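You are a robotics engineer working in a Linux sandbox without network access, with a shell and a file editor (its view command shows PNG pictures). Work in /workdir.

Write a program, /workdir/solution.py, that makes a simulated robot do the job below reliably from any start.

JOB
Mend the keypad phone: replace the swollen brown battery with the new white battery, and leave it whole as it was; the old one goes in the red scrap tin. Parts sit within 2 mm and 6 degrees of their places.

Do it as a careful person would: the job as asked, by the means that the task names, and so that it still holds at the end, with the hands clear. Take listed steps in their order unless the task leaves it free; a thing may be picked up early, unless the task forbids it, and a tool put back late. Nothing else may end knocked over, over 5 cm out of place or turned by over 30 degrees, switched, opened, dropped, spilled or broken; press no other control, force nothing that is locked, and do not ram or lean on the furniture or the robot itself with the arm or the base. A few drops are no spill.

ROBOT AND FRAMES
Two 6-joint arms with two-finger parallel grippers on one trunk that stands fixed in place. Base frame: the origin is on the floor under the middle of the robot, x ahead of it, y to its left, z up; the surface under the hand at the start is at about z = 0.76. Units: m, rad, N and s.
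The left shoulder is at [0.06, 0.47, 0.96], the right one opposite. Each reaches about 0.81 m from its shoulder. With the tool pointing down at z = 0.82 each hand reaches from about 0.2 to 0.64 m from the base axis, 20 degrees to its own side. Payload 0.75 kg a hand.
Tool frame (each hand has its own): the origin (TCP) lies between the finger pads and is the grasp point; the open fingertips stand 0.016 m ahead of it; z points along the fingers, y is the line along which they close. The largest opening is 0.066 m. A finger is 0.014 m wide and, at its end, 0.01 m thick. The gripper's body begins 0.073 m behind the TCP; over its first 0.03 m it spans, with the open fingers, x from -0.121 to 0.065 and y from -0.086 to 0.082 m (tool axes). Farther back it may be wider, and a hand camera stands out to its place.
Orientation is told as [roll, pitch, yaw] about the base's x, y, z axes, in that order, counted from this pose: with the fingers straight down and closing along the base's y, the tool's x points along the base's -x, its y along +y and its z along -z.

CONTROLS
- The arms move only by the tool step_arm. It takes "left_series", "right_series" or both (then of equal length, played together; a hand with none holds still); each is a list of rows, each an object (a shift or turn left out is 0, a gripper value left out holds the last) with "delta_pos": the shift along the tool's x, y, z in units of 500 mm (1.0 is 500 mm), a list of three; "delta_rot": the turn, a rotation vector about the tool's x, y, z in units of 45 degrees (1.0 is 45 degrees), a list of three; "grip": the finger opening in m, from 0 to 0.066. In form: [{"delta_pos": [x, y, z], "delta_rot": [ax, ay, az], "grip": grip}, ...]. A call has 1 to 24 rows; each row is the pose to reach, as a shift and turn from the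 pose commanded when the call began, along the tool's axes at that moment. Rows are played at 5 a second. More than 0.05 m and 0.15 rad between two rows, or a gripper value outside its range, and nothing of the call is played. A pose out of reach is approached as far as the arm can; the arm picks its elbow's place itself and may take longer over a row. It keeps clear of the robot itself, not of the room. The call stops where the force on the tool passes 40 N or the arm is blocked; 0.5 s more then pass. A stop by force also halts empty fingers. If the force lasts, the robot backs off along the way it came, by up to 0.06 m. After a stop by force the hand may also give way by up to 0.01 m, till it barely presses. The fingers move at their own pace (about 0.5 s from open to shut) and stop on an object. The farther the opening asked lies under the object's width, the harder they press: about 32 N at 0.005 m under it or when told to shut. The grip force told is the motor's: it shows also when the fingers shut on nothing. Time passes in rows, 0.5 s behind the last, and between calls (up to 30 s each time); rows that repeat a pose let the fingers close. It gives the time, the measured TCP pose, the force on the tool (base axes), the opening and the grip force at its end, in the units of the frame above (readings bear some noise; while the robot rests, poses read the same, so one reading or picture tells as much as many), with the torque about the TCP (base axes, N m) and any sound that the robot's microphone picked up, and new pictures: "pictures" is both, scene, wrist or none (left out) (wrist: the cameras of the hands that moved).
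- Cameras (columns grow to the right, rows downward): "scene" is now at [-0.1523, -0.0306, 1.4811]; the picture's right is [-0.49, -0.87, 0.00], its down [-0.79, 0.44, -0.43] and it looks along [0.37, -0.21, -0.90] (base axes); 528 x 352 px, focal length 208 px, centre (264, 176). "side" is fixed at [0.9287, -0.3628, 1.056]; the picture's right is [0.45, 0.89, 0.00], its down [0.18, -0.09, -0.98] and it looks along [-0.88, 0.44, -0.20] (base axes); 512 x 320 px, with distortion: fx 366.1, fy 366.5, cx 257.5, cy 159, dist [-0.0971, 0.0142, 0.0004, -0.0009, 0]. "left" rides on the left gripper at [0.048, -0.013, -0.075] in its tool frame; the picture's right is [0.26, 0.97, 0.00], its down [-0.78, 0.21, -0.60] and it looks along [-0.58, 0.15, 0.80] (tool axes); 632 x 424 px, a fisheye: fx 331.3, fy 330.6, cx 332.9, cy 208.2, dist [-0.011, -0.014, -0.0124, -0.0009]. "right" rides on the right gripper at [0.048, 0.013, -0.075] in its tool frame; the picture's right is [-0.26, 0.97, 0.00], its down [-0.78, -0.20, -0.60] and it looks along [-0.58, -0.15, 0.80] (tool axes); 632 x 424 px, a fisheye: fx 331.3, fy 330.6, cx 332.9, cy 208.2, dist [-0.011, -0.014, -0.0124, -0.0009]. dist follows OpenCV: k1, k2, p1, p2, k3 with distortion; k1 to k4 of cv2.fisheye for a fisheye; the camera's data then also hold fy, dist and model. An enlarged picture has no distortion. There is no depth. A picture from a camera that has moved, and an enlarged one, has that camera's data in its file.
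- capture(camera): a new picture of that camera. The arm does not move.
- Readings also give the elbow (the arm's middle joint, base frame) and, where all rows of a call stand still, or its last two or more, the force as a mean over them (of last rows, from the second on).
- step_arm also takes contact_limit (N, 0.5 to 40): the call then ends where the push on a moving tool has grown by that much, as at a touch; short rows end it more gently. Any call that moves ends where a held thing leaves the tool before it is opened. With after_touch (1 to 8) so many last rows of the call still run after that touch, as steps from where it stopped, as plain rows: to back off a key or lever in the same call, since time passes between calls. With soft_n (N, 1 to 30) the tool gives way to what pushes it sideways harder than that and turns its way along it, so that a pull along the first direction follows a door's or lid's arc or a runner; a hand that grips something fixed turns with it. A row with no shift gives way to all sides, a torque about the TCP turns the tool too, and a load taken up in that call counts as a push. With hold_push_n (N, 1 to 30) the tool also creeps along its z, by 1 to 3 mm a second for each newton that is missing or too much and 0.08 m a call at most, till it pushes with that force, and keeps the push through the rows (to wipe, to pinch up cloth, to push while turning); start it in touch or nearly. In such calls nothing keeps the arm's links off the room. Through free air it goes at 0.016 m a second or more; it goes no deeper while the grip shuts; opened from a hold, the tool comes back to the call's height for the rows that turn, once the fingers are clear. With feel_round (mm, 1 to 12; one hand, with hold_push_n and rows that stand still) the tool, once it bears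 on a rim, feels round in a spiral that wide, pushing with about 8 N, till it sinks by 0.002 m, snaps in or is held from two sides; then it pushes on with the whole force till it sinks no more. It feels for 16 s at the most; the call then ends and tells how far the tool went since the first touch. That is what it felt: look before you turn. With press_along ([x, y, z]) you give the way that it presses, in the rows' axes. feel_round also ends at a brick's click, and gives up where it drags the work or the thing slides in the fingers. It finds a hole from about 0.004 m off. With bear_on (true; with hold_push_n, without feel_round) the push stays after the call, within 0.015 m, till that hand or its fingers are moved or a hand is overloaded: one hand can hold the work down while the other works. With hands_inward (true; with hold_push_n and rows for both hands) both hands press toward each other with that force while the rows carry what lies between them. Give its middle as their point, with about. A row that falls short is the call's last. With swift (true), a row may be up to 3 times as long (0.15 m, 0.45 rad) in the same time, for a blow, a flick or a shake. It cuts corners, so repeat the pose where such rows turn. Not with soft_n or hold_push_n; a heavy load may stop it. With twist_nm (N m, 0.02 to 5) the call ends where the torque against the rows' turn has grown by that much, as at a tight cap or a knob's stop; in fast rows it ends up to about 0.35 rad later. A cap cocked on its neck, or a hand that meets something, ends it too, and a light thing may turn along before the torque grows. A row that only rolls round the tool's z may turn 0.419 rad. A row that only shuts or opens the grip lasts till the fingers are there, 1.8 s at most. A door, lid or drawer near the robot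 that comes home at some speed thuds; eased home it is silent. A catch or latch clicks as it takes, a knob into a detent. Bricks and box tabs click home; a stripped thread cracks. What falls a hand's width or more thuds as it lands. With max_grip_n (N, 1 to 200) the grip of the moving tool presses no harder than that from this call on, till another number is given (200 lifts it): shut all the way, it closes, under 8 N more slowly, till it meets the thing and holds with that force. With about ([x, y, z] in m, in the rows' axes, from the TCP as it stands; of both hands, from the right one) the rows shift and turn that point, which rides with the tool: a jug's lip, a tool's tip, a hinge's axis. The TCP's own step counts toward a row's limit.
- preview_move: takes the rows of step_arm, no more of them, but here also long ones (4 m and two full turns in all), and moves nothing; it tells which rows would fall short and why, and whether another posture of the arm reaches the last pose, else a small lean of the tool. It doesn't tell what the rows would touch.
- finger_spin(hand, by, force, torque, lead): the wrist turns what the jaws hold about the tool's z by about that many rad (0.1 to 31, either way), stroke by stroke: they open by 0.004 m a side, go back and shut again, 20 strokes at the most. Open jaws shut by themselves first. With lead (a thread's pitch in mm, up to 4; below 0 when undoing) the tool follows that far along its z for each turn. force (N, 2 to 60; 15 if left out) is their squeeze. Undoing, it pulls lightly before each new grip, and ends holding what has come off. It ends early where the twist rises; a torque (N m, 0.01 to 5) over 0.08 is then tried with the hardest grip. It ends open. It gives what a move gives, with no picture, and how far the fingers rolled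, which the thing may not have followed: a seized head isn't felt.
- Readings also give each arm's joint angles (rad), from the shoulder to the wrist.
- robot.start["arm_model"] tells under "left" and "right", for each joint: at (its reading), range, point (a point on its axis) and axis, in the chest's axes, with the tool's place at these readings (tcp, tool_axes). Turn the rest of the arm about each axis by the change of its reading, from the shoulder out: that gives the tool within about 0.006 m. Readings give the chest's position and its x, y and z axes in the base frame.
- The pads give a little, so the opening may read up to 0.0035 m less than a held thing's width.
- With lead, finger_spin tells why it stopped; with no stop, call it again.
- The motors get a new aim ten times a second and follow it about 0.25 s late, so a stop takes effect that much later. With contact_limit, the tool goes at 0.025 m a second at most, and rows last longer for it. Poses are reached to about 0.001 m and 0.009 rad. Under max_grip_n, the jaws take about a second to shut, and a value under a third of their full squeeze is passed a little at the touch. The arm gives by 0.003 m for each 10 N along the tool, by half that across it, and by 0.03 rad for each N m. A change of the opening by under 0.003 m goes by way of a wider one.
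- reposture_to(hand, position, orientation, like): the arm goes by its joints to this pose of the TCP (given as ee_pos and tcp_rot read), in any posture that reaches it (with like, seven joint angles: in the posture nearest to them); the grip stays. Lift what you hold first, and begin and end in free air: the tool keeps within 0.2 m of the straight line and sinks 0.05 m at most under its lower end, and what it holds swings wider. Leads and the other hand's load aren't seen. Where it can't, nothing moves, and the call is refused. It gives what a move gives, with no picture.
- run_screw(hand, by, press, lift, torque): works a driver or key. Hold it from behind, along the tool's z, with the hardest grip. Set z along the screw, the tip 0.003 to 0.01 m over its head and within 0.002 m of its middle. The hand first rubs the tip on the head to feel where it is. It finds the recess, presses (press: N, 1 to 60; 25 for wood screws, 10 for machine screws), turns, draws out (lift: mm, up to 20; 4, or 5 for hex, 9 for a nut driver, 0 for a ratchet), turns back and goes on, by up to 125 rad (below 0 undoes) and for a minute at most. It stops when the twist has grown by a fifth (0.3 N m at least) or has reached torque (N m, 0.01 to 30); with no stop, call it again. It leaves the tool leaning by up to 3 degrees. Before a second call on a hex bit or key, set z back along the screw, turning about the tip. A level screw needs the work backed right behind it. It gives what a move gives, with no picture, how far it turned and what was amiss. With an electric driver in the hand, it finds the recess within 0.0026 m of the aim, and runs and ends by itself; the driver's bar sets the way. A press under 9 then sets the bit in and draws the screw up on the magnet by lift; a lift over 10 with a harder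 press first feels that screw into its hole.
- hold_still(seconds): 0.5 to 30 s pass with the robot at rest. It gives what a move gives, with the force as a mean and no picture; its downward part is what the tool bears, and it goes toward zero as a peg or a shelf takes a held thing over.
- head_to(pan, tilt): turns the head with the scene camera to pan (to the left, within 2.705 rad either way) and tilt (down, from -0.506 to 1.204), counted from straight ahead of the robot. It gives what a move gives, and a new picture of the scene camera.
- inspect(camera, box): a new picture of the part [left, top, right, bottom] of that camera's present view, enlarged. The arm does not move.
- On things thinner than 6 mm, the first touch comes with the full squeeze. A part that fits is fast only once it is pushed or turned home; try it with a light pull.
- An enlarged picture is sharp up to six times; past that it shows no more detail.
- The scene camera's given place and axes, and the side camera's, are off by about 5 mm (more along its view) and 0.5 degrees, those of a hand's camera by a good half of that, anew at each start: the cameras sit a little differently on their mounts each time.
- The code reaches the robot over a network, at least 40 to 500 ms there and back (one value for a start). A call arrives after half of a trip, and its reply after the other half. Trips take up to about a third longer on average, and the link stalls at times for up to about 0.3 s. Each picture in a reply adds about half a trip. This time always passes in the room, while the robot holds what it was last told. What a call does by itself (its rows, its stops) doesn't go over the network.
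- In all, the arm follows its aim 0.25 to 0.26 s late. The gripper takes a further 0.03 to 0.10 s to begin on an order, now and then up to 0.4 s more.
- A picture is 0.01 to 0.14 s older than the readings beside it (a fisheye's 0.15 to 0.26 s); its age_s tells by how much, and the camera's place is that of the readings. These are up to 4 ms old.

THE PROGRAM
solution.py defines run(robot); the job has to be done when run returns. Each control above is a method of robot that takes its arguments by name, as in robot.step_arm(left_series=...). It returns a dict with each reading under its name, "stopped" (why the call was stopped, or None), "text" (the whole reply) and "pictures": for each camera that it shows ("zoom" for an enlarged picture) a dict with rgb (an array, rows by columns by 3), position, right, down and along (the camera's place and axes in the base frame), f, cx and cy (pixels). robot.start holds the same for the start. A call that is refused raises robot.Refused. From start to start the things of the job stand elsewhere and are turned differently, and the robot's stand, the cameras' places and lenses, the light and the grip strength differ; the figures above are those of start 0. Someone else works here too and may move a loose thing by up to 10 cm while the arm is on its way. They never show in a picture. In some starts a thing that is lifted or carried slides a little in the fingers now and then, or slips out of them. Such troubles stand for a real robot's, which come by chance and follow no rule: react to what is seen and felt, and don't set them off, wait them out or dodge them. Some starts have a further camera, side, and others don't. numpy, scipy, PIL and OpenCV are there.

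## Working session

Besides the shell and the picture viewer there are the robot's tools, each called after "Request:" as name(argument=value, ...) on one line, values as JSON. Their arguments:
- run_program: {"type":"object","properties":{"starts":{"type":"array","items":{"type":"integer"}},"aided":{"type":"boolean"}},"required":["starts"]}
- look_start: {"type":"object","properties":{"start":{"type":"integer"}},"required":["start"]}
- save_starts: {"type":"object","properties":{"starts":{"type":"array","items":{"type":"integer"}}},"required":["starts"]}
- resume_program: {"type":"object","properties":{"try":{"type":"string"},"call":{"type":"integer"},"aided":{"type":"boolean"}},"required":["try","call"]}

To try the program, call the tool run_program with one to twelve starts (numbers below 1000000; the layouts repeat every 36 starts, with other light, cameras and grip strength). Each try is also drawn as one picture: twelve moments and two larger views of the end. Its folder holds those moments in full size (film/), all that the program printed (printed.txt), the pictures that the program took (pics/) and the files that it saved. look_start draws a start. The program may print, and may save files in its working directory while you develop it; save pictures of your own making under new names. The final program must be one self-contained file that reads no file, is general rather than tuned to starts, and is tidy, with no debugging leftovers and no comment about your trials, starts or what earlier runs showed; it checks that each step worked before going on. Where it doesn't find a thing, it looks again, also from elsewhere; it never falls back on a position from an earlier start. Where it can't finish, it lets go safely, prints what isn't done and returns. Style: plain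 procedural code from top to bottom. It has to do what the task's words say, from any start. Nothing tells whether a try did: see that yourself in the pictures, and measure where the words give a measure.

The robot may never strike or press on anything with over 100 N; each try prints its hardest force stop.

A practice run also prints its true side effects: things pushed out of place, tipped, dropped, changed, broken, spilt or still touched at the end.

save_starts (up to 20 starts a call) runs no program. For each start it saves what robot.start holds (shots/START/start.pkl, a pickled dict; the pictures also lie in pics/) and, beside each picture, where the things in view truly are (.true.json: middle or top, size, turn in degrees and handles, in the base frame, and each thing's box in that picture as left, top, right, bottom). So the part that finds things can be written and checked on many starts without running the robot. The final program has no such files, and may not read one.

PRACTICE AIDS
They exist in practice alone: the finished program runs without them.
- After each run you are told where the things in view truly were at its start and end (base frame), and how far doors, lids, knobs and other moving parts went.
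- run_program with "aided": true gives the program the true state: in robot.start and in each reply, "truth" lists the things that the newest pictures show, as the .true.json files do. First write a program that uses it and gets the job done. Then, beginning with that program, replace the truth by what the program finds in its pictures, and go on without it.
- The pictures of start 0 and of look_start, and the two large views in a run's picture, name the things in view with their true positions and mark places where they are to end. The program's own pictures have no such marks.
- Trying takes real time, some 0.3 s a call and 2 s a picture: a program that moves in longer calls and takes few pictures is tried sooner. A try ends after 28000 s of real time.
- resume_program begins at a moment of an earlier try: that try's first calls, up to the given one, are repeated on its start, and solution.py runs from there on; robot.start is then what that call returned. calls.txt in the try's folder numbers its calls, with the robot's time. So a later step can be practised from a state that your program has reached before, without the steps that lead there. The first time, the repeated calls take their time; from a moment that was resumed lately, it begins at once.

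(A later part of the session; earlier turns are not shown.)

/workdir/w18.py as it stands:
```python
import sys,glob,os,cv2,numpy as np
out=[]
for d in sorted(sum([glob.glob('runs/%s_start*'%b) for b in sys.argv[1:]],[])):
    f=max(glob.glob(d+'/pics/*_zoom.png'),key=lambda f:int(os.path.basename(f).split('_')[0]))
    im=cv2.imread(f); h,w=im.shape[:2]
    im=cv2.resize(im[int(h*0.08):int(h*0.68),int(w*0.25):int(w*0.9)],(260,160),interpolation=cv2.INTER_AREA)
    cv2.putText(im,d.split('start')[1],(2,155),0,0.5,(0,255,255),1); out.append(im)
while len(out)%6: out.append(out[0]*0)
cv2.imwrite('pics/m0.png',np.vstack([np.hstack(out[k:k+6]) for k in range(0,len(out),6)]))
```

View /workdir/pics/m0.png

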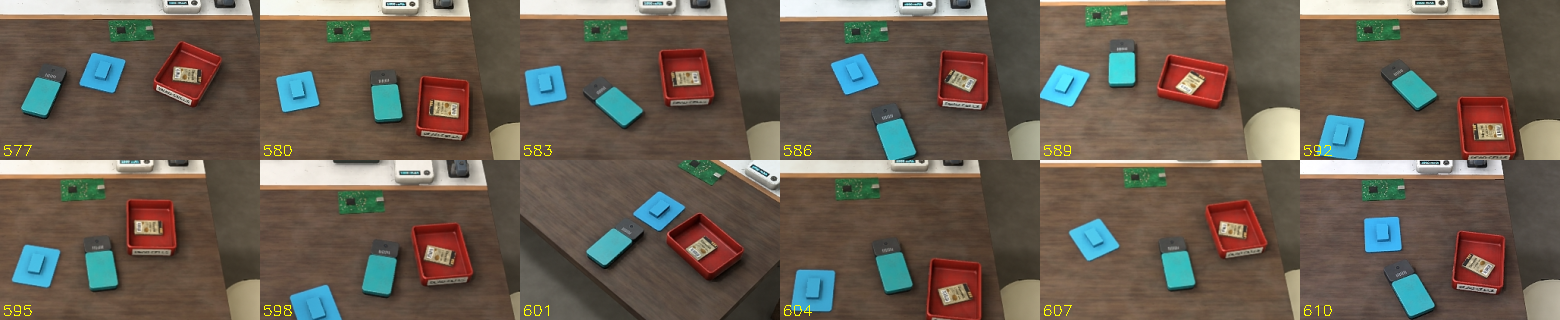

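Request:
run_program(starts=[578,581,584,587,590,593,596,599,602,605,608,611])

```text
start 578: the program ran to its end; ended at 613 s after 250 calls; force stops 0; side effects: none; picture: runs/082_start578/film.png
truly, at the start (base frame, m): black keypad phone middle [0.403, -0.037, 0.768], turned -81.0 degrees; new white battery middle [0.415, 0.163, 0.763], turned 50.0 degrees; teal battery cover middle [0.385, -0.04, 0.772], turned -81.0 degrees; tin top [0.338, -0.184, 0.764], turned -101.0 degrees; battery rest middle [0.31, 0.079, 0.766], turned -105.0 degrees; red scrap tin middle [0.338, -0.184, 0.774], turned -101.0 degrees; charging board middle [0.55, -0.01, 0.763], turned -86.0 degrees; red opened phone middle [0.535, 0.32, 0.764], turned -90.0 degrees; soldering iron power button middle [0.625, -0.215, 0.796], slid to -0.0 (shut 0.0, open 0.002); power bank button middle [0.614, -0.145, 0.779], slid to -0.0 (shut 0.0, open 0.002); hot plate dial middle [0.685, 0.172, 0.788], turned to -50.0 degrees (shut -50.0, open 50.0)
truly, at the end (base frame, m): black keypad phone middle [0.403, -0.039, 0.768], turned -84.0 degrees; new white battery middle [0.384, -0.041, 0.77], turned -83.0 degrees; teal battery cover middle [0.385, -0.041, 0.772], turned -83.0 degrees; swollen brown battery middle [0.342, -0.182, 0.767], turned -168.0 degrees; tin top [0.343, -0.183, 0.764], turned -101.0 degrees; red scrap tin middle [0.343, -0.183, 0.774], turned -101.0 degrees; red opened phone middle [0.535, 0.32, 0.764], turned -90.0 degrees; battery rest middle [0.31, 0.079, 0.766], turned -105.0 degrees; soldering iron power button middle [0.625, -0.215, 0.796], slid to -0.0 (shut 0.0, open 0.002); power bank button middle [0.614, -0.145, 0.779],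 slid to -0.0 (shut 0.0, open 0.002); cordless soldering iron middle [0.692, -0.215, 0.786], turned 0.0 degrees; hot plate power button middle [0.693, 0.298, 0.791], slid to -0.0 (shut 0.0, open 0.002); gold back cover middle [0.68, 0.405, 0.763], turned -4.0 degrees
truly, parts that move: soldering iron power button slides from 0 (shut) to 2 (open) mm: -0 at the start, -0 to -0 on the way, -0 at the end; power bank button slides from 0 (shut) to 2 (open) mm: -0 at the start, -0 to -0 on the way, -0 at the end; hot plate dial turns from -50 (shut) to 50 (open) degrees: -50 at the start, -50 to -50 on the way, -50 at the end; hot plate power button slides from 0 (shut) to 2 (open) mm: -0 at the start, -0 to -0 on the way, -0 at the end; charger power button slides from 0 (shut) to 2 (open) mm: -0 at the start, -0 to -0 on the way, -0 at the end; charger lid turns from 0 (shut) to 105 (open) degrees: -0 at the start, -0 to -0 on the way, -0 at the end
The phone is mended.

start 581: the program ran to its end; ended at 591 s after 241 calls; force stops 0; side effects: none; picture: runs/082_start581/film.png
truly, at the start (base frame, m): black keypad phone middle [0.424, -0.063, 0.768], turned -96.0 degrees; new white battery middle [0.473, 0.147, 0.763], turned -133.0 degrees; teal battery cover middle [0.406, -0.061, 0.772], turned -96.0 degrees; tin top [0.477, -0.191, 0.764], turned -106.0 degrees; battery rest middle [0.551, -0.015, 0.766], turned -96.0 degrees; red scrap tin middle [0.477, -0.191, 0.774], turned -106.0 degrees; charging board middle [0.65, -0.01, 0.763], turned -86.0 degrees; red opened phone middle [0.635, 0.32, 0.764], turned -90.0 degrees
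truly, at the end (base frame, m): black keypad phone middle [0.423, -0.062, 0.768], turned -92.0 degrees; new white battery middle [0.403, -0.061, 0.77], turned -92.0 degrees; teal battery cover middle [0.404, -0.061, 0.772], turned -92.0 degrees; swollen brown battery middle [0.476, -0.195, 0.767], turned -17.0 degrees; tin top [0.478, -0.191, 0.764], turned -106.0 degrees; red scrap tin middle [0.478, -0.191, 0.774], turned -106.0 degrees; red opened phone middle [0.635, 0.32, 0.764], turned -90.0 degrees
truly, parts that move: power bank button slides from 0 (shut) to 2 (open) mm: -0 at the start, -0 to -0 on the way, -0 at the end; charger lid turns from 0 (shut) to 105 (open) degrees: -0 at the start, -0 to -0 on the way, -0 at the end; hot plate dial turns from -50 (shut) to 50 (open) degrees: -50 at the start, -50 to -50 on the way, -50 at the end; soldering iron power button slides from 0 (shut) to 2 (open) mm: -0 at the start, -0 to -0 on the way, -0 at the end; charger power button slides from 0 (shut) to 2 (open) mm: -0 at the start, -0 to -0 on the way, -0 at the end; hot plate power button slides from 0 (shut) to 2 (open) mm: -0 at the start, -0 to -0 on the way, -0 at the end
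Setback: the new battery is not where it was
The phone is mended.

start 584: the program ran to its end; ended at 577 s after 256 calls; force stops 0; side effects: none; picture: runs/082_start584/film.png
truly, at the start (base frame, m): black keypad phone middle [0.35, -0.011, 0.768], turned -118.0 degrees; new white battery middle [0.491, 0.028, 0.763], turned -53.0 degrees; teal battery cover middle [0.333, -0.003, 0.772], turned -118.0 degrees; tin top [0.395, -0.135, 0.764], turned -100.0 degrees; red scrap tin middle [0.395, -0.135, 0.774], turned -100.0 degrees; battery rest middle [0.431, 0.143, 0.766], turned -61.0 degrees; charging board middle [0.6, 0.04, 0.763], turned -86.0 degrees; power bank button middle [0.664, -0.095, 0.779], slid to -0.0 (shut 0.0, open 0.002); cordless soldering iron middle [0.743, -0.165, 0.786], turned 0.0 degrees
truly, at the end (base frame, m): black keypad phone middle [0.352, -0.002, 0.768], turned -117.0 degrees; new white battery middle [0.335, 0.008, 0.77], turned -117.0 degrees; teal battery cover middle [0.336, 0.007, 0.772], turned -117.0 degrees; swollen brown battery middle [0.395, -0.129, 0.767], turned 170.0 degrees; tin top [0.395, -0.135, 0.764], turned -100.0 degrees; red scrap tin middle [0.395, -0.135, 0.774], turned -100.0 degrees; battery rest middle [0.431, 0.143, 0.766], turned -61.0 degrees; red opened phone middle [0.585, 0.37, 0.764], turned -90.0 degrees
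truly, parts that move: power bank button slides from 0 (shut) to 2 (open) mm: -0 at the start, -0 to -0 on the way, -0 at the end; charger power button slides from 0 (shut) to 2 (open) mm: -0 at the start, -0 to -0 on the way, -0 at the end; charger lid turns from 0 (shut) to 105 (open) degrees: -0 at the start, -0 to -0 on the way, -0 at the end; hot plate dial turns from -50 (shut) to 50 (open) degrees: -50 at the start, -50 to -50 on the way, -50 at the end
The phone is mended.

start 587: the program ran to its end; ended at 487 s after 230 calls; force stops 0; side effects: none; picture: runs/082_start587/film.png
truly, at the start (base frame, m): black keypad phone middle [0.407, -0.015, 0.768], turned -91.0 degrees; new white battery middle [0.422, 0.146, 0.765], turned 54.0 degrees; teal battery cover middle [0.388, -0.015, 0.772], turned -91.0 degrees; tin top [0.349, -0.126, 0.764], turned -112.0 degrees; red scrap tin middle [0.349, -0.126, 0.774], turned -112.0 degrees; battery rest middle [0.448, 0.098, 0.766], turned -66.0 degrees; soldering iron power button middle [0.675, -0.165, 0.796], slid to -0.0 (shut 0.0, open 0.002); power bank button middle [0.664, -0.095, 0.779], slid to -0.0 (shut 0.0, open 0.002); charging board middle [0.6, 0.04, 0.763], turned -86.0 degrees; cordless soldering iron middle [0.742, -0.165, 0.786], turned 0.0 degrees; soldering iron rest middle [0.724, -0.165, 0.774], turned 0.0 degrees; red opened phone middle [0.585, 0.37, 0.764], turned -90.0 degrees
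truly, at the end (base frame, m): black keypad phone middle [0.4, -0.005, 0.768], turned -83.0 degrees; new white battery middle [0.38, -0.008, 0.77], turned -82.0 degrees; teal battery cover middle [0.382, -0.008, 0.772], turned -83.0 degrees; swollen brown battery middle [0.348, -0.123, 0.767], turned -21.0 degrees; tin top [0.349, -0.126, 0.764], turned -112.0 degrees; red scrap tin middle [0.349, -0.126, 0.774], turned -112.0 degrees; red opened phone middle [0.585, 0.37, 0.764], turned -90.0 degrees; battery rest middle [0.448, 0.098, 0.766], turned -66.0 degrees
truly, parts that move: soldering iron power button slides from 0 (shut) to 2 (open) mm: -0 at the start, -0 to -0 on the way, -0 at the end; power bank button slides from 0 (shut) to 2 (open) mm: -0 at the start, -0 to -0 on the way, -0 at the end; charger lid turns from 0 (shut) to 105 (open) degrees: -0 at the start, -0 to -0 on the way, -0 at the end; hot plate dial turns from -50 (shut) to 50 (open) degrees: -50 at the start, -50 to -50 on the way, -50 at the end; charger power button slides from 0 (shut) to 2 (open) mm: -0 at the start, -0 to -0 on the way, -0 at the end; hot plate power button slides from 0 (shut) to 2 (open) mm: -0 at the start, -0 to -0 on the way, -0 at the end
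The phone is mended.

start 590: the program ran to its end; ended at 471 s after 202 calls; force stops 0; side effects: none; picture: runs/082_start590/film.png
truly, at the start (base frame, m): black keypad phone middle [0.5, -0.062, 0.768], turned -130.0 degrees; new white battery middle [0.539, 0.12, 0.765], turned 15.0 degrees; teal battery cover middle [0.486, -0.05, 0.772], turned -130.0 degrees; tin top [0.463, -0.217, 0.764], turned -129.0 degrees; red scrap tin middle [0.463, -0.217, 0.774], turned -129.0 degrees; battery rest middle [0.558, 0.051, 0.766], turned -134.0 degrees; soldering iron power button middle [0.573, -0.382, 0.796], slid to -0.0 (shut 0.0, open 0.002); power bank button middle [0.615, -0.324, 0.779], slid to -0.0 (shut 0.0, open 0.002); charging board middle [0.665, -0.184, 0.763], turned -131.0 degrees
truly, at the end (base frame, m): black keypad phone middle [0.5, -0.062, 0.768], turned -132.0 degrees; new white battery middle [0.485, -0.049, 0.77], turned -132.0 degrees; teal battery cover middle [0.487, -0.05, 0.772], turned -132.0 degrees; swollen brown battery middle [0.466, -0.214, 0.767], turned 164.0 degrees; tin top [0.461, -0.216, 0.764], turned -129.0 degrees; red scrap tin middle [0.461, -0.216, 0.774], turned -129.0 degrees; soldering iron power button middle [0.573, -0.382, 0.796], slid to -0.0 (shut 0.0, open 0.002); cordless soldering iron middle [0.621, -0.429, 0.786], turned -45.0 degrees; power bank button middle [0.615, -0.324, 0.779], slid to -0.0 (shut 0.0, open 0.002); soldering iron rest middle [0.607, -0.416, 0.774], turned -45.0 degrees; wireless power bank middle [0.69, -0.364, 0.769], turned -135.0 degrees
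truly, parts that move: soldering iron power button slides from 0 (shut) to 2 (open) mm: -0 at the start, -0 to -0 on the way, -0 at the end; power bank button slides from 0 (shut) to 2 (open) mm: -0 at the start, -0 to -0 on the way, -0 at the end; charger lid turns from 0 (shut) to 105 (open) degrees: -0 at the start, -0 to -0 on the way, -0 at the end; hot plate dial turns from -50 (shut) to 50 (open) degrees: -50 at the start, -50 to -50 on the way, -50 at the end; charger power button slides from 0 (shut) to 2 (open) mm: -0 at the start, -0 to -0 on the way, -0 at the end
The phone is mended.

start 593: the program ran to its end; ended at 532 s after 213 calls; force stops 0; side effects: none; picture: runs/082_start593/film.png
truly, at the start (base frame, m): black keypad phone middle [0.462, -0.145, 0.768], turned -82.0 degrees; new white battery middle [0.287, 0.084, 0.763], turned 87.0 degrees; teal battery cover middle [0.443, -0.148, 0.772], turned -82.0 degrees; tin top [0.271, -0.065, 0.764], turned 3.0 degrees; battery rest middle [0.443, 0.0, 0.766], turned -60.0 degrees; red scrap tin middle [0.271, -0.065, 0.774], turned 3.0 degrees; charging board middle [0.55, -0.01, 0.763], turned -86.0 degrees; soldering iron power button middle [0.625, -0.215, 0.796], slid to -0.0 (shut 0.0, open 0.002); power bank button middle [0.614, -0.145, 0.779], slid to -0.0 (shut 0.0, open 0.002); charger power button middle [0.677, -0.032, 0.785], slid to -0.0 (shut 0.0, open 0.002); red opened phone middle [0.535, 0.32, 0.764], turned -90.0 degrees; hot plate dial middle [0.685, 0.172, 0.788], turned to -50.0 degrees (shut -50.0, open 50.0); cordless soldering iron middle [0.692, -0.215, 0.786], turned 0.0 degrees; charger lid middle [0.737, 0.001, 0.793], turned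 to -0.0 degrees (shut 0.0, open 105.0); battery charger middle [0.725, 0.0, 0.774], turned -90.0 degrees; soldering iron rest middle [0.674, -0.215, 0.774], turned 0.0 degrees
truly, at the end (base frame, m): black keypad phone middle [0.467, -0.142, 0.768], turned -84.0 degrees; new white battery middle [0.447, -0.144, 0.77], turned -84.0 degrees; teal battery cover middle [0.449, -0.144, 0.772], turned -84.0 degrees; swollen brown battery middle [0.275, -0.065, 0.767], turned 71.0 degrees; tin top [0.271, -0.065, 0.764], turned 4.0 degrees; red opened phone middle [0.535, 0.32, 0.764], turned -90.0 degrees; red scrap tin middle [0.271, -0.065, 0.774], turned 4.0 degrees; soldering iron power button middle [0.625, -0.215, 0.796], slid to -0.0 (shut 0.0, open 0.002); power bank button middle [0.614, -0.145, 0.779], slid to -0.0 (shut 0.0, open 0.002); cordless soldering iron middle [0.692, -0.215, 0.786], turned 0.0 degrees; hot plate power button middle [0.693, 0.298, 0.791], slid to -0.0 (shut 0.0, open 0.002); gold back cover middle [0.68, 0.405, 0.763], turned -4.0 degrees; battery rest middle [0.443, 0.0, 0.766], turned -60.0 degrees
truly, parts that move: soldering iron power button slides from 0 (shut) to 2 (open) mm: -0 at the start, -0 to -0 on the way, -0 at the end; power bank button slides from 0 (shut) to 2 (open) mm: -0 at the start, -0 to -0 on the way, -0 at the end; charger power button slides from 0 (shut) to 2 (open) mm: -0 at the start, -0 to -0 on the way, -0 at the end; hot plate dial turns from -50 (shut) to 50 (open) degrees: -50 at the start, -50 to -50 on the way, -50 at the end; charger lid turns from 0 (shut) to 105 (open) degrees: -0 at the start, -0 to -0 on the way, -0 at the end; hot plate power button slides from 0 (shut) to 2 (open)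 mm: -0 at the start, -0 to -0 on the way, -0 at the end
The phone is mended.

start 596: the program ran to its end; ended at 473 s after 216 calls; force stops 0; side effects: none; picture: runs/082_start596/film.png
truly, at the start (base frame, m): black keypad phone middle [0.326, -0.022, 0.768], turned -96.0 degrees; new white battery middle [0.422, 0.09, 0.763], turned 170.0 degrees; teal battery cover middle [0.307, -0.02, 0.772], turned -96.0 degrees; tin top [0.365, -0.139, 0.764], turned -107.0 degrees; battery rest middle [0.311, 0.128, 0.766], turned -105.0 degrees; charging board middle [0.55, 0.04, 0.763], turned -86.0 degrees; red opened phone middle [0.535, 0.37, 0.764], turned -90.0 degrees; red scrap tin middle [0.365, -0.139, 0.774], turned -107.0 degrees; hot plate dial middle [0.685, 0.222, 0.788], turned to -50.0 degrees (shut -50.0, open 50.0); charger power button middle [0.677, 0.018, 0.785], slid to -0.0 (shut 0.0, open 0.002); hot plate power button middle [0.693, 0.348, 0.791], slid to -0.0 (shut 0.0, open 0.002); power bank button middle [0.614, -0.095, 0.779], slid to -0.0 (shut 0.0, open 0.002); battery charger middle [0.725, 0.05, 0.774], turned -90.0 degrees; charger lid middle [0.737, 0.051, 0.793], turned to -0.0 degrees (shut 0.0, open 105.0); screen hot plate middle [0.75, 0.28, 0.796], turned -90.0 degrees; wireless power bank middle [0.695, -0.07, 0.769], turned -90.0 degrees
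truly, at the end (base frame, m): black keypad phone middle [0.325, -0.02, 0.768], turned -97.0 degrees; new white battery middle [0.305, -0.018, 0.77], turned -97.0 degrees; teal battery cover middle [0.306, -0.018, 0.772], turned -97.0 degrees; swollen brown battery middle [0.369, -0.135, 0.767], turned -175.0 degrees; tin top [0.365, -0.139, 0.764], turned -107.0 degrees; red scrap tin middle [0.365, -0.139, 0.774], turned -107.0 degrees; battery rest middle [0.311, 0.128, 0.766], turned -105.0 degrees; red opened phone middle [0.535, 0.37, 0.764], turned -90.0 degrees; soldering iron power button middle [0.625, -0.165, 0.796], slid to -0.0 (shut 0.0, open 0.002); hot plate power button middle [0.693, 0.348, 0.791], slid to -0.0 (shut 0.0, open 0.002)
truly, parts that move: hot plate dial turns from -50 (shut) to 50 (open) degrees: -50 at the start, -50 to -50 on the way, -50 at the end; charger power button slides from 0 (shut) to 2 (open) mm: -0 at the start, -0 to -0 on the way, -0 at the end; hot plate power button slides from 0 (shut) to 2 (open) mm: -0 at the start, -0 to -0 on the way, -0 at the end; power bank button slides from 0 (shut) to 2 (open) mm: -0 at the start, -0 to -0 on the way, -0 at the end; charger lid turns from 0 (shut) to 105 (open) degrees: -0 at the start, -0 to -0 on the way, -0 at the end; soldering iron power button slides from 0 (shut) to 2 (open) mm: -0 at the start, -0 to -0 on the way, -0 at the end
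The phone is mended.

start 599: the program ran to its end; ended at 513 s after 243 calls; force stops 0; side effects: none; picture: runs/082_start599/film.png
truly, at the start (base frame, m): black keypad phone middle [0.435, -0.103, 0.768], turned -83.0 degrees; new white battery middle [0.323, -0.129, 0.763], turned -77.0 degrees; teal battery cover middle [0.416, -0.105, 0.772], turned -83.0 degrees; tin top [0.356, -0.223, 0.764], turned -83.0 degrees; battery rest middle [0.32, 0.002, 0.766], turned -114.0 degrees; red scrap tin middle [0.356, -0.223, 0.774], turned -83.0 degrees; charging board middle [0.55, -0.06, 0.763], turned -86.0 degrees; cordless soldering iron middle [0.692, -0.265, 0.786], turned 0.0 degrees; red opened phone middle [0.535, 0.27, 0.764], turned -90.0 degrees; soldering iron rest middle [0.674, -0.265, 0.774], turned 0.0 degrees; hot plate dial middle [0.685, 0.122, 0.788], turned to -50.0 degrees (shut -50.0, open 50.0); charger power button middle [0.677, -0.082, 0.785], slid to -0.0 (shut 0.0, open 0.002); wireless power bank middle [0.695, -0.17, 0.769], turned -90.0 degrees; battery charger middle [0.725, -0.05, 0.774], turned -90.0 degrees; charger lid middle [0.737, -0.049, 0.793], turned to -0.0 degrees (shut 0.0, open 105.0); hot plate power button middle [0.693, 0.248, 0.791], slid to -0.0 (shut 0.0, open 0.002)
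truly, at the end (base frame, m): black keypad phone middle [0.438, -0.102, 0.768], turned -83.0 degrees; new white battery middle [0.419, -0.104, 0.77], turned -83.0 degrees; teal battery cover middle [0.42, -0.104, 0.772], turned -84.0 degrees; swollen brown battery middle [0.369, -0.221, 0.767], turned -15.0 degrees; tin top [0.362, -0.222, 0.764], turned -83.0 degrees; red scrap tin middle [0.362, -0.222, 0.774], turned -83.0 degrees; red opened phone middle [0.535, 0.27, 0.764], turned -90.0 degrees; power bank button middle [0.614, -0.195, 0.779], slid to -0.0 (shut 0.0, open 0.002); battery rest middle [0.32, 0.002, 0.766], turned -114.0 degrees; cordless soldering iron middle [0.692, -0.265, 0.786], turned 0.0 degrees; gold back cover middle [0.68, 0.355, 0.763], turned -4.0 degrees; soldering iron rest middle [0.674, -0.265, 0.774], turned 0.0 degrees; charging board middle [0.55, -0.06, 0.763], turned -86.0 degrees
truly, parts that move: hot plate dial turns from -50 (shut) to 50 (open) degrees: -50 at the start, -50 to -50 on the way, -50 at the end; charger power button slides from 0 (shut) to 2 (open) mm: -0 at the start, -0 to -0 on the way, -0 at the end; charger lid turns from 0 (shut) to 105 (open) degrees: -0 at the start, -0 to -0 on the way, -0 at the end; hot plate power button slides from 0 (shut) to 2 (open) mm: -0 at the start, -0 to -0 on the way, -0 at the end; soldering iron power button slides from 0 (shut) to 2 (open) mm: -0 at the start, -0 to -0 on the way, -0 at the end; power bank button slides from 0 (shut) to 2 (open) mm: -0 at the start, -0 to -0 on the way, -0 at the end
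The phone is mended.

start 602: the program ran to its end; ended at 501 s after 233 calls; force stops 0; side effects: none; picture: runs/082_start602/film.png
truly, at the start (base frame, m): black keypad phone middle [0.49, -0.049, 0.768], turned -83.0 degrees; new white battery middle [0.302, 0.049, 0.771], turned -95.0 degrees; teal battery cover middle [0.471, -0.051, 0.772], turned -83.0 degrees; tin top [0.312, -0.099, 0.764], turned 27.0 degrees; red scrap tin middle [0.312, -0.099, 0.774], turned 27.0 degrees; battery rest middle [0.334, 0.062, 0.766], turned -73.0 degrees; charging board middle [0.6, 0.04, 0.763], turned -86.0 degrees
truly, at the end (base frame, m): black keypad phone middle [0.485, -0.045, 0.768], turned -81.0 degrees; new white battery middle [0.465, -0.048, 0.77], turned -81.0 degrees; teal battery cover middle [0.466, -0.048, 0.772], turned -81.0 degrees; swollen brown battery middle [0.314, -0.106, 0.767], turned -62.0 degrees; tin top [0.316, -0.101, 0.764], turned 28.0 degrees; red scrap tin middle [0.316, -0.101, 0.774], turned 28.0 degrees; red opened phone middle [0.585, 0.37, 0.764], turned -90.0 degrees; battery rest middle [0.334, 0.062, 0.766], turned -73.0 degrees
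truly, parts that move: power bank button slides from 0 (shut) to 2 (open) mm: -0 at the start, -0 to -0 on the way, -0 at the end; charger power button slides from 0 (shut) to 2 (open) mm: -0 at the start, -0 to -0 on the way, -0 at the end; charger lid turns from 0 (shut) to 105 (open) degrees: -0 at the start, -0 to -0 on the way, -0 at the end; hot plate dial turns from -50 (shut) to 50 (open) degrees: -50 at the start, -50 to -50 on the way, -50 at the end
The phone is mended.

start 605: the program ran to its end; ended at 507 s after 207 calls; force stops 0; side effects: none; picture: runs/082_start605/film.png
truly, at the start (base frame, m): black keypad phone middle [0.455, -0.065, 0.768], turned -54.0 degrees; new white battery middle [0.293, 0.034, 0.763], turned -165.0 degrees; teal battery cover middle [0.44, -0.076, 0.772], turned -54.0 degrees; tin top [0.441, -0.195, 0.764], turned -95.0 degrees; battery rest middle [0.394, 0.057, 0.766], turned -89.0 degrees; red scrap tin middle [0.441, -0.195, 0.774], turned -95.0 degrees; soldering iron power button middle [0.675, -0.215, 0.796], slid to -0.0 (shut 0.0, open 0.002); charging board middle [0.6, -0.01, 0.763], turned -86.0 degrees; power bank button middle [0.664, -0.145, 0.779], slid to -0.0 (shut 0.0, open 0.002); cordless soldering iron middle [0.742, -0.215, 0.786], turned 0.0 degrees; soldering iron rest middle [0.724, -0.215, 0.774], turned 0.0 degrees; red opened phone middle [0.585, 0.32, 0.764], turned -90.0 degrees; charger power button middle [0.727, -0.032, 0.785], slid to -0.0 (shut 0.0, open 0.002)
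truly, at the end (base frame, m): black keypad phone middle [0.452, -0.062, 0.768], turned -52.0 degrees; new white battery middle [0.437, -0.075, 0.77], turned -52.0 degrees; teal battery cover middle [0.438, -0.074, 0.772], turned -52.0 degrees; swollen brown battery middle [0.451, -0.191, 0.767], turned -27.0 degrees; tin top [0.445, -0.194, 0.764], turned -95.0 degrees; red scrap tin middle [0.445, -0.194, 0.774], turned -95.0 degrees; red opened phone middle [0.585, 0.32, 0.764], turned -90.0 degrees; battery rest middle [0.394, 0.057, 0.766], turned -89.0 degrees; soldering iron power button middle [0.675, -0.215, 0.796], slid to -0.0 (shut 0.0, open 0.002)
truly, parts that move: soldering iron power button slides from 0 (shut) to 2 (open) mm: -0 at the start, -0 to -0 on the way, -0 at the end; power bank button slides from 0 (shut) to 2 (open) mm: -0 at the start, -0 to -0 on the way, -0 at the end; charger power button slides from 0 (shut) to 2 (open) mm: -0 at the start, -0 to -0 on the way, -0 at the end; charger lid turns from 0 (shut) to 105 (open) degrees: -0 at the start, -0 to -0 on the way, -0 at the end; hot plate dial turns from -50 (shut) to 50 (open) degrees: -50 at the start, -50 to -50 on the way, -50 at the end
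The phone is mended.

start 608: the program ran to its end; ended at 446 s after 166 calls; force stops 0; side effects: none; picture: runs/082_start608/film.png
truly, at the start (base frame, m): black keypad phone middle [0.344, -0.014, 0.768], turned -135.0 degrees; new white battery middle [0.362, 0.187, 0.763], turned -36.0 degrees; teal battery cover middle [0.331, 0.0, 0.772], turned -135.0 degrees; tin top [0.481, -0.088, 0.764], turned -91.0 degrees; red scrap tin middle [0.481, -0.088, 0.774], turned -91.0 degrees; battery rest middle [0.488, 0.031, 0.766], turned -58.0 degrees; soldering iron power button middle [0.675, -0.165, 0.796], slid to -0.0 (shut 0.0, open 0.002); power bank button middle [0.664, -0.095, 0.779], slid to -0.0 (shut 0.0, open 0.002); cordless soldering iron middle [0.743, -0.165, 0.786], turned 0.0 degrees; charging board middle [0.6, 0.04, 0.763], turned -86.0 degrees; soldering iron rest middle [0.724, -0.165, 0.774], turned 0.0 degrees; wireless power bank middle [0.745, -0.07, 0.769], turned -90.0 degrees
truly, at the end (base frame, m): black keypad phone middle [0.342, -0.016, 0.768], turned -136.0 degrees; new white battery middle [0.329, -0.002, 0.77], turned -136.0 degrees; teal battery cover middle [0.33, -0.002, 0.772], turned -136.0 degrees; swollen brown battery middle [0.487, -0.082, 0.767], turned 157.0 degrees; tin top [0.482, -0.088, 0.764], turned -91.0 degrees; red opened phone middle [0.585, 0.37, 0.764], turned -90.0 degrees; red scrap tin middle [0.482, -0.088, 0.774], turned -91.0 degrees; battery rest middle [0.488, 0.031, 0.766], turned -58.0 degrees
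truly, parts that move: soldering iron power button slides from 0 (shut) to 2 (open) mm: -0 at the start, -0 to -0 on the way, -0 at the end; power bank button slides from 0 (shut) to 2 (open) mm: -0 at the start, -0 to -0 on the way, -0 at the end; charger power button slides from 0 (shut) to 2 (open) mm: -0 at the start, -0 to -0 on the way, -0 at the end; charger lid turns from 0 (shut) to 105 (open) degrees: -0 at the start, -0 to -0 on the way, -0 at the end; hot plate dial turns from -50 (shut) to 50 (open) degrees: -50 at the start, -50 to -50 on the way, -50 at the end
The phone is mended.

start 611: the program ran to its end; ended at 568 s after 222 calls; force stops 0; side effects: none; picture: runs/082_start611/film.png
truly, at the start (base frame, m): black keypad phone middle [0.447, 0.02, 0.768], turned -92.0 degrees; new white battery middle [0.341, 0.126, 0.77], turned 143.0 degrees; teal battery cover middle [0.429, 0.021, 0.772], turned -92.0 degrees; tin top [0.454, -0.107, 0.764], turned -94.0 degrees; red scrap tin middle [0.454, -0.107, 0.774], turned -94.0 degrees; battery rest middle [0.377, 0.137, 0.766], turned -80.0 degrees; soldering iron power button middle [0.675, -0.165, 0.796], slid to -0.0 (shut 0.0, open 0.002); power bank button middle [0.664, -0.095, 0.779], slid to -0.0 (shut 0.0, open 0.002); charging board middle [0.6, 0.04, 0.763], turned -86.0 degrees
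truly, at the end (base frame, m): black keypad phone middle [0.453, 0.015, 0.768], turned -89.0 degrees; new white battery middle [0.433, 0.015, 0.77], turned -89.0 degrees; teal battery cover middle [0.435, 0.015, 0.772], turned -89.0 degrees; swollen brown battery middle [0.454, -0.102, 0.767], turned 177.0 degrees; tin top [0.454, -0.107, 0.764], turned -94.0 degrees; battery rest middle [0.377, 0.137, 0.766], turned -80.0 degrees; red opened phone middle [0.585, 0.37, 0.764], turned -90.0 degrees; red scrap tin middle [0.454, -0.107, 0.774], turned -94.0 degrees
truly, parts that move: soldering iron power button slides from 0 (shut) to 2 (open) mm: -0 at the start, -0 to -0 on the way, -0 at the end; power bank button slides from 0 (shut) to 2 (open) mm: -0 at the start, -0 to -0 on the way, -0 at the end; charger power button slides from 0 (shut) to 2 (open) mm: -0 at the start, -0 to -0 on the way, -0 at the end; charger lid turns from 0 (shut) to 105 (open) degrees: -0 at the start, -0 to -0 on the way, -0 at the end; hot plate dial turns from -50 (shut) to 50 (open) degrees: -50 at the start, -50 to -50 on the way, -50 at the end
The phone is mended.
```

```bash
cd /workdir; export OMP_NUM_THREADS=1; python3 w18.py 082; sed -n 1,420p final.py
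```

```text
"""Mends the keypad phone: takes its cover off, swaps the battery and puts the cover back.

The scene camera finds things roughly, by matching drawings of them. The arms are soft and misread their own pose,
so a hand comes to a thing in stages, and after each its camera finds the thing anew by its edges.
Each piece of work starts from a fresh look at the bench. That checks the last one, and makes up for slips and for
things that have been moved. Poses are 4 x 4 matrices in the base frame; units are m, rad and N.
"""
import cv2
import numpy as np

TABLE = 0.76
WIDE = 0.066    # the fingers' widest opening
SLACK = 0.01    # how much wider than a thing they are as they come down around it
HOVER = 0.045   # the height from which a hand takes its first look at a thing
CLEAR = 0.0115  # the height over its place at which a part is just clear of the phone
UNFIT = 100     # the cost of a plan that will not do
YAWS = np.arange(16) * np.pi / 8

HANDS = {}   # each hand's state
PLACES = {}  # where a hand saw or left each thing last, the tin's place and the phone's home
HEARD = []   # the sounds of each move
MISSED = []  # a loose part, once for each try at gripping it that has failed; twice calls for sliding it
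SOUGHT = []  # the name and the supposed pose of each thing that a hand has sought in vain

# The tool's axes with the fingers straight down; where the fingertips touch, and where the hand's camera sees them.
DOWN = np.diag([-1.0, 1.0, -1.0])
TIP = np.array([0, 0, 0.016])
TIP_IN_VIEW = np.array([0.0035, 0, 0.016])

# The arm's turning joints and the link behind each; how stiff each is, how far it lags by friction,
# the least turn that takes up that lag, and its sag for each m of the tool's lever.
TURNING = [0, 1, 3, 4, 5, 6]
LINKS = np.array([[0, 0, 0], [0.0596, 0, 0.3], [0, 0, 0.3], [0, 0, 0], [0, 0, 0], [0, 0, 0.1997]])
STIFFNESS = np.array([160.0, 200.0, 300.0, 100.0, 100.0, 16.0])
DEAD_BAND = np.array([0.003, 0.02, 0.0065, 0.0035, 0.0036, 0.004])
LEAST_TURN = np.array([0.0015, 0.002, 0.003, 0.004, 0.004, 0.006])
SAG = np.array([0, 0.047, 0, 0.06, 0.04, 0])


class Setback(Exception):
    """A piece of work has gone wrong, and has to begin anew."""


# ---------------------------------------------------------------- poses

def turn(v):
    return cv2.Rodrigues(np.asarray(v, float))[0]


def turn_of(R):
    v = np.array([R[2, 1] - R[1, 2], R[0, 2] - R[2, 0], R[1, 0] - R[0, 1]]) / 2
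    s, c = np.linalg.norm(v), (np.trace(R) - 1) / 2
    return v * np.arctan2(s, c) / s if s > 1e-7 else cv2.Rodrigues(R)[0].ravel()


def frame(p=(0, 0, 0), R=np.eye(3)):
    T = np.eye(4)
    T[:3, :3], T[:3, 3] = R, p
    return T


def level(yaw, p=(0, 0, 0)):
    """A level pose, or one for each of many yaws."""
    T, c, s = np.zeros(np.shape(yaw) + (4, 4)) + np.eye(4), np.cos(yaw), np.sin(yaw)
    T[..., 0, 0], T[..., 0, 1], T[..., 1, 0], T[..., 1, 1], T[..., :3, 3] = c, -s, s, c, p
    return T


def heading(T):
    return np.arctan2(T[..., 1, 0], T[..., 0, 0])


def swing(A, B):
    """The shortest turn about the upright from one pose to another."""
    return (heading(B) - heading(A) + np.pi) % (2 * np.pi) - np.pi


def turned_like(T, other):
    """T, turned half round if it points away from the other pose."""
    return T @ level(np.pi) if abs(swing(other, T)) > np.pi / 2 else T


def raised(T, height):
    return frame([0, 0, height]) @ T


def around(T, distance):
    """T, shifted by this distance each way along the table."""
    return np.array([frame(shift) @ T for shift in distance * level(YAWS)[:, :3, 0]])


def inv(T):
    return frame(-T[:3, :3].T @ T[:3, 3], T[:3, :3].T)


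def apply(T, P):
    return (T[..., :3, :3] @ np.swapaxes(P, -1, -2) + T[..., :3, 3:]).swapaxes(-1, -2)


def gap(A, B):
    """The shift and the turn from one pose to another."""
    return np.r_[B[:3, 3] - A[:3, 3], turn_of(B[:3, :3] @ A[:3, :3].T)]


def near(A, B, distance, angle=np.inf):
    e = gap(A, B)
    return np.linalg.norm(e[:3]) < distance and np.linalg.norm(e[3:]) < angle


def between(A, B, u):
    e = gap(A, B) * u
    return frame(A[:3, 3] + e[:3], turn(e[3:]) @ A[:3, :3])


def camera_pose(pic):
    u, _, v = np.linalg.svd(np.array([pic['right'], pic['down'], pic['along']]).T)
    return frame(pic['position'], u @ v)


# ---------------------------------------------------------------- the arms

def forward(hand, q):
    """The tool's pose at these joint angles, with each joint's axis and place."""
    R, p, axes, points = np.eye(3), hand['shoulder'], [], []
    for axis, angle, link in zip(hand['axes'], q, LINKS):
        axes.append(R @ axis)
        points.append(p)
        R = R @ turn(axis * angle)
        p = p + R @ link
    return frame(p, R), np.array(axes), np.array(points)


def joints_for(hand, T):
    """The joint angles for a pose, or for each of many."""
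    upper, fore, kink = np.linalg.norm(LINKS[1]), LINKS[2, 2], np.arctan2(LINKS[1, 0], LINKS[1, 2])
    x, y, z = np.moveaxis(T[..., :3, 3] - T[..., :3, :3] @ LINKS[5] - hand['shoulder'], -1, 0)
    bend = np.arccos(np.clip((x * x + y * y + z * z - upper ** 2 - fore ** 2) / (2 * upper * fore), -1, 0.98))
    way = np.arctan2(y, x)
    dip = np.arctan2(np.hypot(x, y), z) - np.arctan2(fore * np.sin(bend), upper + fore * np.cos(bend))
    a, b, c, d = np.cos(way), np.sin(way), np.cos(dip + bend), np.sin(dip + bend)
    wrist = np.moveaxis([[c * a, c * b, -d], [-b, a, 0 * a], [d * a, d * b, c]], (0, 1), (-2, -1)) @ T[..., :3, :3]
    s = -hand['side']
    return np.stack([s * way, dip - kink, bend + kink, s * np.arctan2(wrist[..., 1, 2], wrist[..., 0, 2]),
                     np.arccos(np.clip(wrist[..., 2, 2], -1, 1)),
                     s * np.arctan2(wrist[..., 2, 1], -wrist[..., 2, 0])], -1)


def leeway(hand, q):
    """How far the joints are from their limits, and the elbow from being stretched."""
    return np.minimum(np.minimum(q - hand['limits'][:, 0], hand['limits'][:, 1] - q).min(-1), q[..., 2] - 0.42)


def aim_for(hand, q, ahead=0):
    """The pose to command so that the soft joints come to these angles under the arm's own weight."""
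    T, axes, points = forward(hand, q)
    return forward(hand, q + hand['bias'] + SAG * np.cross(axes, T[:3, 3] - points)[:, 2] + ahead)[0]


def note(reply):
    for name, hand in HANDS.items():
        hand['q'] = np.array(reply[name + '_joint angles'])[TURNING]
        hand['pose'] = forward(hand, hand['q'])[0]
        hand['opening'] = reply[name + '_opening']
    HEARD.append(str(reply.get('heard') or ''))
    return reply


def set_up(robot):
    for record in (PLACES, HEARD, MISSED, SOUGHT):
        record.clear()
    for name, side in (('left', 1), ('right', -1)):
        roll, bend = [0, 0, -side], [0, 1, 0]
        HANDS[name] = dict(
            name=name, side=side, parked=False,
            shoulder=np.add(robot.start['chest position'], [0.06, 0.47 * side, 0]),
            axes=np.array([roll, bend, bend, roll, bend, roll], float),
            limits=np.array(robot.start['arm_model'][name]['range'])[TURNING],
            bias=np.zeros(6),  # what is added to the joints' aims, learnt from their misses
            sighted=0.5,       # how well its camera has seen its fingertips
            offset=np.eye(4),  # from the scene camera's view of the bench to its own camera's
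            hold=np.eye(4),    # the tool's planned pose in the frame of the thing at hand
            failed=[],         # the holds that have failed in this step
            load=None,         # the thing in its fingers
            held=np.eye(4),    # that thing's pose in the tool's frame
            spot=None)         # where that thing can be laid down
    note(robot.start)
    for name, hand in HANDS.items():
        hand['aim'] = hand['pose']
        hand['eye'] = inv(hand['pose']) @ camera_pose(robot.start['pictures'][name])


def play(robot, hand, aims, grip=None, **options):
    """Sends the poses as rows, with more between them where they lie far apart."""
    path, hand['parked'] = [hand['aim']], False
    for T in aims:
        start = path[-1]
        e = gap(start, T)
        n = int(max(np.linalg.norm(e[:3]) / 0.045, np.linalg.norm(e[3:]) / 0.14)) + 1
        path += [between(start, T, (k + 1) / n) for k in range(n)]
    for first in range(1, len(path), 24):
        rows = []
        for T in path[first:first + 24]:
            d = inv(hand['aim']) @ T
            rows.append({'delta_pos': (d[:3, 3] / 0.5).tolist(),
                         'delta_rot': (turn_of(d[:3, :3]) / (np.pi / 4)).tolist()})
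            if grip is not None:
                rows[-1]['grip'] = float(grip)
        reply = note(robot.step_arm(**{hand['name'] + '_series': rows}, **options))
        hand['aim'] = T
        if reply['stopped'] or 'as far as' in reply['text']:
            hand['aim'] = hand['pose']
            raise Setback(f"the {hand['name']} arm stopped short: {reply['stopped'] or 'out of reach'}")


def move(robot, hand, goals, step=0.025, grip=None, learn=False):
    """Moves straight to a goal or through several. Each joint is aimed ahead by its lag, and eased at the end."""
    aims, start, q = [], hand['pose'], hand['q']
    for goal in np.reshape(goals, (-1, 4, 4)):
        first, last = q, joints_for(hand, goal)
        n = int(max(np.linalg.norm(gap(start, goal)[:3]) / step, np.abs(last - first).max() / min(0.12, step * 8))) + 1
        way = np.array([between(start, goal, u) for u in np.linspace(0, 1, n + 1)])
        if not hand['load'] or np.abs(np.diff(joints_for(hand, way), axis=0)).max() > 0.6:
            way[:, :3, :3] = [forward(hand, angles)[0][:3, :3] for angles in np.linspace(first, last, n + 1)]
        for T in way[1:]:
            q, before = joints_for(hand, T), q
            aims.append(aim_for(hand, q, DEAD_BAND * np.clip((q - before) * n / LEAST_TURN, -1, 1)))
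        aims.append(aims[-1])
        start = goal
    play(robot, hand, aims + [aims[-1], aim_for(hand, q)], grip)
    if learn:
        hand['bias'] = hand['bias'] + 0.65 * (np.abs(q - first) > LEAST_TURN) * np.clip(q - hand['q'], -0.02, 0.02)


def set_grip(robot, hand, opening, **options):
    play(robot, hand, [hand['aim']] * 3, opening, **options)


def press(robot, hand, pose, force, rows=4):
    """Leans the aim so far under the pose that the fingertips press down with this force."""
    q = joints_for(hand, pose)
    _, axes, points = forward(hand, q)
    give = -force * np.cross(axes, apply(pose, TIP[None]) - points)[:, 2] / STIFFNESS
    aim = aim_for(hand, q, give + np.clip(give, -DEAD_BAND, DEAD_BAND))
    play(robot, hand, [between(hand['aim'], aim, (k + 1) / rows) for k in range(rows)])


# ---------------------------------------------------------------- the things
# A thing's frame lies in the middle of its top, x along its length: the phone's at its cover, toward its head,
# a battery's toward its contacts. Drawings are in mm. A colour is brightness, green over red and green over blue.

# How the colour steps at an edge, and the colours of patches as against the bare table.
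BRIGHT, GREENER, GREYER = np.array([1.0, 0, 0]), np.array([0, 0.5, 0]), np.array([0, 1.5, -1.0])
TEAL, GREY, PALE, RED = (0.45, 0.57, -0.08), (-0.13, 0.09, -0.06), (0.05, 0.1, -0.08), (0.07, -0.42, 0)
WHITE, BEIGE, BLACK, GOLD = (0.9, 0.11, -0.07), (0.65, 0.08, 0.03), (-0.25, 0.1, -0.07), (0.6, 0, 0.12)
BLUE = (0.55, 0.52, -0.19)
DULL, REDDISH, TEALISH, BLUISH, GREENISH = range(5)


def lines(ends, kind, step=1.5):
    """Points along straight edges, each with its direction and the colour step from its right to its left."""
    rows = []
    for a, b in np.array(ends, float):
        length = np.linalg.norm(b - a)
        n = int(length / step) + 1
        rows += [[*(a + (b - a) * (k + 0.5) / n) / 1000, *(b - a) / length, *kind] for k in range(n)]
    return np.array(rows)


def oblong(x0, x1, y0, y1, z):
    c = [(x0, y0, z), (x1, y0, z), (x1, y1, z), (x0, y1, z)]
    return [(c[k], c[(k + 1) % 4]) for k in range(4)]


def outline(x0, x1, width, radius, top, bottom, bevel, kind, eye):
    """The silhouette of a rounded slab as the eye sees it."""
    E = []
    for k, (a, b) in enumerate(oblong(x0 + radius, x1 - radius, radius - width / 2, width / 2 - radius, top)):
        angles = (k - 1 + np.linspace(0, 1, 5 if radius > 2 else 2)) * np.pi / 2
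        arc = [np.add(b, radius * np.array([np.cos(t), np.sin(t), 0])) for t in angles]
        E += [lines([(arc[0] + np.subtract(a, b), arc[0])], kind, 2), lines(list(zip(arc, arc[1:])), kind, 3)]
    E = np.vstack(E)
    out = np.cross(E[:, 3:6], [0, 0, 1])
    ray = eye - E[:, :3]
    facing = (ray * out).sum(1)
    slope = np.arctan2(np.abs(facing), ray[:, 2])
    E[:, :3] -= out * (bevel / 1000 * (1 - np.cos(slope)))[:, None]
    inset = bevel * (1 - np.sin(slope))
    E[:, 2] = np.where(facing > 0, bottom + inset, top - inset) / 1000
    return E


def cover_edges(eye):
    return outline(-39.35, 39.35, 50, 5.8, 0, -8.8, 0.7, GREENER, eye)


def tin_edges(eye):
    return outline(-60, 60, 90, 8, 0, -28, 1, -GREENER, eye)


def battery_edges(eye):
    """A battery's rim, its black band and its contacts."""
    top = lines(oblong(-26.3, 26.3, -16.7, 16.7, -0.1), BRIGHT, 2)
    ray = eye - top[:, :3]
    over_side = (np.cross(top[:, 3:6], [0, 0, 1]) * ray).sum(1) > 0.2 * ray[:, 2]
    rim = np.vstack([outline(-26.6, 26.6, 34, 0.8, 0, -5, 0.2, BRIGHT, eye), top[over_side]])
    E = [rim[(rim[:, 0] < 0.019) | (rim[:, 2] < -0.002)], lines([((18.8, -16, 0), (18.8, 16, 0))], BRIGHT)]
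    for y in (-4, -8, -12):
        a, _, b, c = oblong(21.8, 25.6, y - 1.35, y + 1.35, 0)
        E.append(lines([a, b, c], BRIGHT, 1))
    return np.vstack(E)


def face_edges(eye):
    """Those of a battery's edges that show when it lies in the bay."""
    E = battery_edges(eye)
    return E[E[:, 2] > -0.002]


def head_edges(eye):
    """The rim of the phone's head, and its speaker's slots."""
    rim = outline(-39.3, 76.55, 50, 7.6, 0, -14.3, 2.1, GREYER, eye)
    slots = [lines(oblong(44.85, 51.9, y - 0.65, y + 0.65, 0), BRIGHT, 2.5) for y in range(-9, 10, 3)]
    return np.vstack([rim[rim[:, 0] > 0.046]] + slots)


def whole_edges(eye):
    cover, seam = cover_edges(eye), lines([((39.1, -17, -0.3), (39.1, 17, -0.3))], GREENER, 2)
    return np.vstack([cover[cover[:, 0] < 0.035], seam, head_edges(eye)])


def open_edges(eye):
    """The open phone's head, body, contacts and the walls of its bay."""
    body = outline(-39.3, 76.55, 50, 7.6, -6.9, -14.3, 1.7, GREYER, eye)
    contacts = [lines(oblong(26.5, 29.4, y - 1.15, y + 1.15, -4.15)[:3], BRIGHT) for y in (-4, -8, -12)]
    walls = [((-29.3, -17, -4.1), (-29.3, 17, -4.1)), ((26.4, 17, -4.1), (26.4, -1, -4.1))]
    for a, b in ((-27.5, -16.4), (12.5, 25)):
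        walls += [((a, 18.35, -4.1), (b, 18.35, -4.1)), ((b, -18.35, -4.1), (a, -18.35, -4.1))]
    return np.vstack([head_edges(eye), body[body[:, 0] < 0.034], *contacts, lines(walls, BRIGHT)])


def empty_edges(eye):
    labels = oblong(-23.45, -3.4, -14, 14, -8) + oblong(4.45, 20.5, -13, 13, -8)
    return np.vstack([open_edges(eye), lines(labels, BRIGHT, 2.3)])


def loaded_edges(eye):
    return np.vstack([open_edges(eye), face_edges(eye - BAY[:3, 3]) + np.r_[BAY[:3, 3], [0] * 6]])


def battery_looks(colour, x=0, top=0, bottom=5):
    """Like all looks, patches in the order of painting: their bounds in x, y and depth, and their colour."""
    return [(x - 26.5, x + 26.5, -17, 17, top, bottom, colour),
            (x + 19, x + 26, -16.6, 16.6, top, top, BLACK),
            (x + 22, x + 26.5, -13, -3, top, top, GOLD),
            (x - 21, x - 14.4, -10.3, 10.3, top, top, (0.55, 0.1, -0.07))]


BODY = [(-39.3, 76.7, -25, 25, 7, 16, GREY), (-37, -29, -19, 19, 4, 4, PALE),
        (26, 35, -22, 22, 4, 4, PALE), (26, 29.4, -13, -3, 4, 4, GOLD)]
HEAD = [(39.3, 76.7, -25, 25, 0, 7, GREY), (44.4, 51.4, -9.6, 9.6, 0, 0, (0.25, 0.1, -0.07))]
LABELS = [(-23.5, -3.4, -14, 14, 8, 8, WHITE), (4.5, 20.5, -13, 13, 8, 8, (0.6, 0.08, -0.04))]

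# A thing's box holds its least and most x, half its width and its height. It is gripped at one of its grips (the
# first by choice), so deep and so hard; a loose one also elsewhere. Its mark is a place along it, a tint, and the
# least of that tint that shows there. The weight evens out the scores of the phone's forms.
COVER = dict(name='cover', box=(-0.0393, 0.0393, 0.025, 0.0085), grips=[0], depth=0.0065, squeeze=20, loose=True,
             edges=cover_edges, looks=[(-39.3, 39.3, -25, 25, 0, 8, TEAL)], hues=[TEALISH])
NEW = dict(name='new battery', box=(-0.0265, 0.0265, 0.017, 0.0053), grips=[0], depth=0.0043, squeeze=15, loose=True,
           edges=battery_edges, looks=battery_looks(WHITE), hues=[DULL], mark=(0.002, [0.04, 0, -1], 0.028))
OLD = dict(NEW, name='old battery', looks=battery_looks(BEIGE), mark=(0.002, [-0.04, 0, 1], -0.028))
TIN = dict(name='tin', box=(-0.06, 0.06, 0.045, 0.028), loose=False,
           edges=tin_edges, looks=[(-60, 60, -45, 45, 0, 18, RED)], hues=[REDDISH])
REST = dict(name='rest', box=(-0.043, 0.043, 0.035, 0.003), looks=[(-43, 43, -35, 35, 0, 3, BLUE)], hues=[BLUISH])
EMPTY = dict(name='phone', box=(-0.0393, 0.0767, 0.025, 0.016), grips=[0.048, 0.015], depth=0.012, squeeze=30,
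             loose=False, edges=empty_edges, looks=BODY + LABELS + HEAD, hues=[DULL], mark=(0.06, [0, 1, 0], 0.045),
             weight=1.06)
WITH_OLD = dict(EMPTY, edges=loaded_edges, looks=BODY + battery_looks(BEIGE, -1.2, 3, 3) + HEAD, weight=1)
WITH_NEW = dict(WITH_OLD, looks=BODY + battery_looks(WHITE, -1.2, 3, 3) + HEAD)
WHOLE = dict(EMPTY, edges=whole_edges, looks=BODY + HEAD + COVER['looks'], hues=[DULL, TEALISH], weight=0.78)

BAY = frame([-0.0012, 0, -0.0032])  # the battery's place in the phone
ON_HEAD = np.array([0.055, 0, 0])   # where the phone can be held down
BLOCK = (0.0205, 0.011)             # half the length and width of the block in the middle of the flat battery rest
BENCH = frame([0.42, 0, TABLE])     # the middle of what both hands reach
THICKNESS = 0.045                   # of the table's top


def corners(thing, margin=0):
    x0, x1, y, depth = thing['box']
    return np.array([[a, b, c] for a in (x0 - margin, x1 + margin) for b in (-y - margin, y + margin)
                     for c in (0, -depth)])


def footprint(thing):
    x0, x1, y, _ = thing['box']
    return np.array([[a, b, 0] for a in np.linspace(x0, x1, 7) for b in np.linspace(-y, y, 4)])


def on_table(thing, T):
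    """The pose of a thing that lies flat on the table under T."""
    return level(heading(T), [*T[:2, 3], TABLE + thing['box'][3]])


def lies_on(phone, thing, T):
    """Whether a thing at T reaches over the phone."""
    x0, x1, y, _ = WHOLE['box']
    P = apply(inv(phone) @ T, footprint(thing))
    return np.any((P[:, 0] > x0) & (P[:, 0] < x1) & (np.abs(P[:, 1]) < y))


# ---------------------------------------------------------------- pictures

def pixels(pic, P):
    """Where points, given in the camera's frame, lie in its picture."""
    x, y, z = P[..., 0], P[..., 1], P[..., 2]
    if pic.get('model') == 'fisheye':
        r = np.hypot(x, y) + 1e-12
        t = np.arctan2(r, z)
        g = t * np.polyval([*pic['dist'][::-1], 1], t * t) / r
    else:
```

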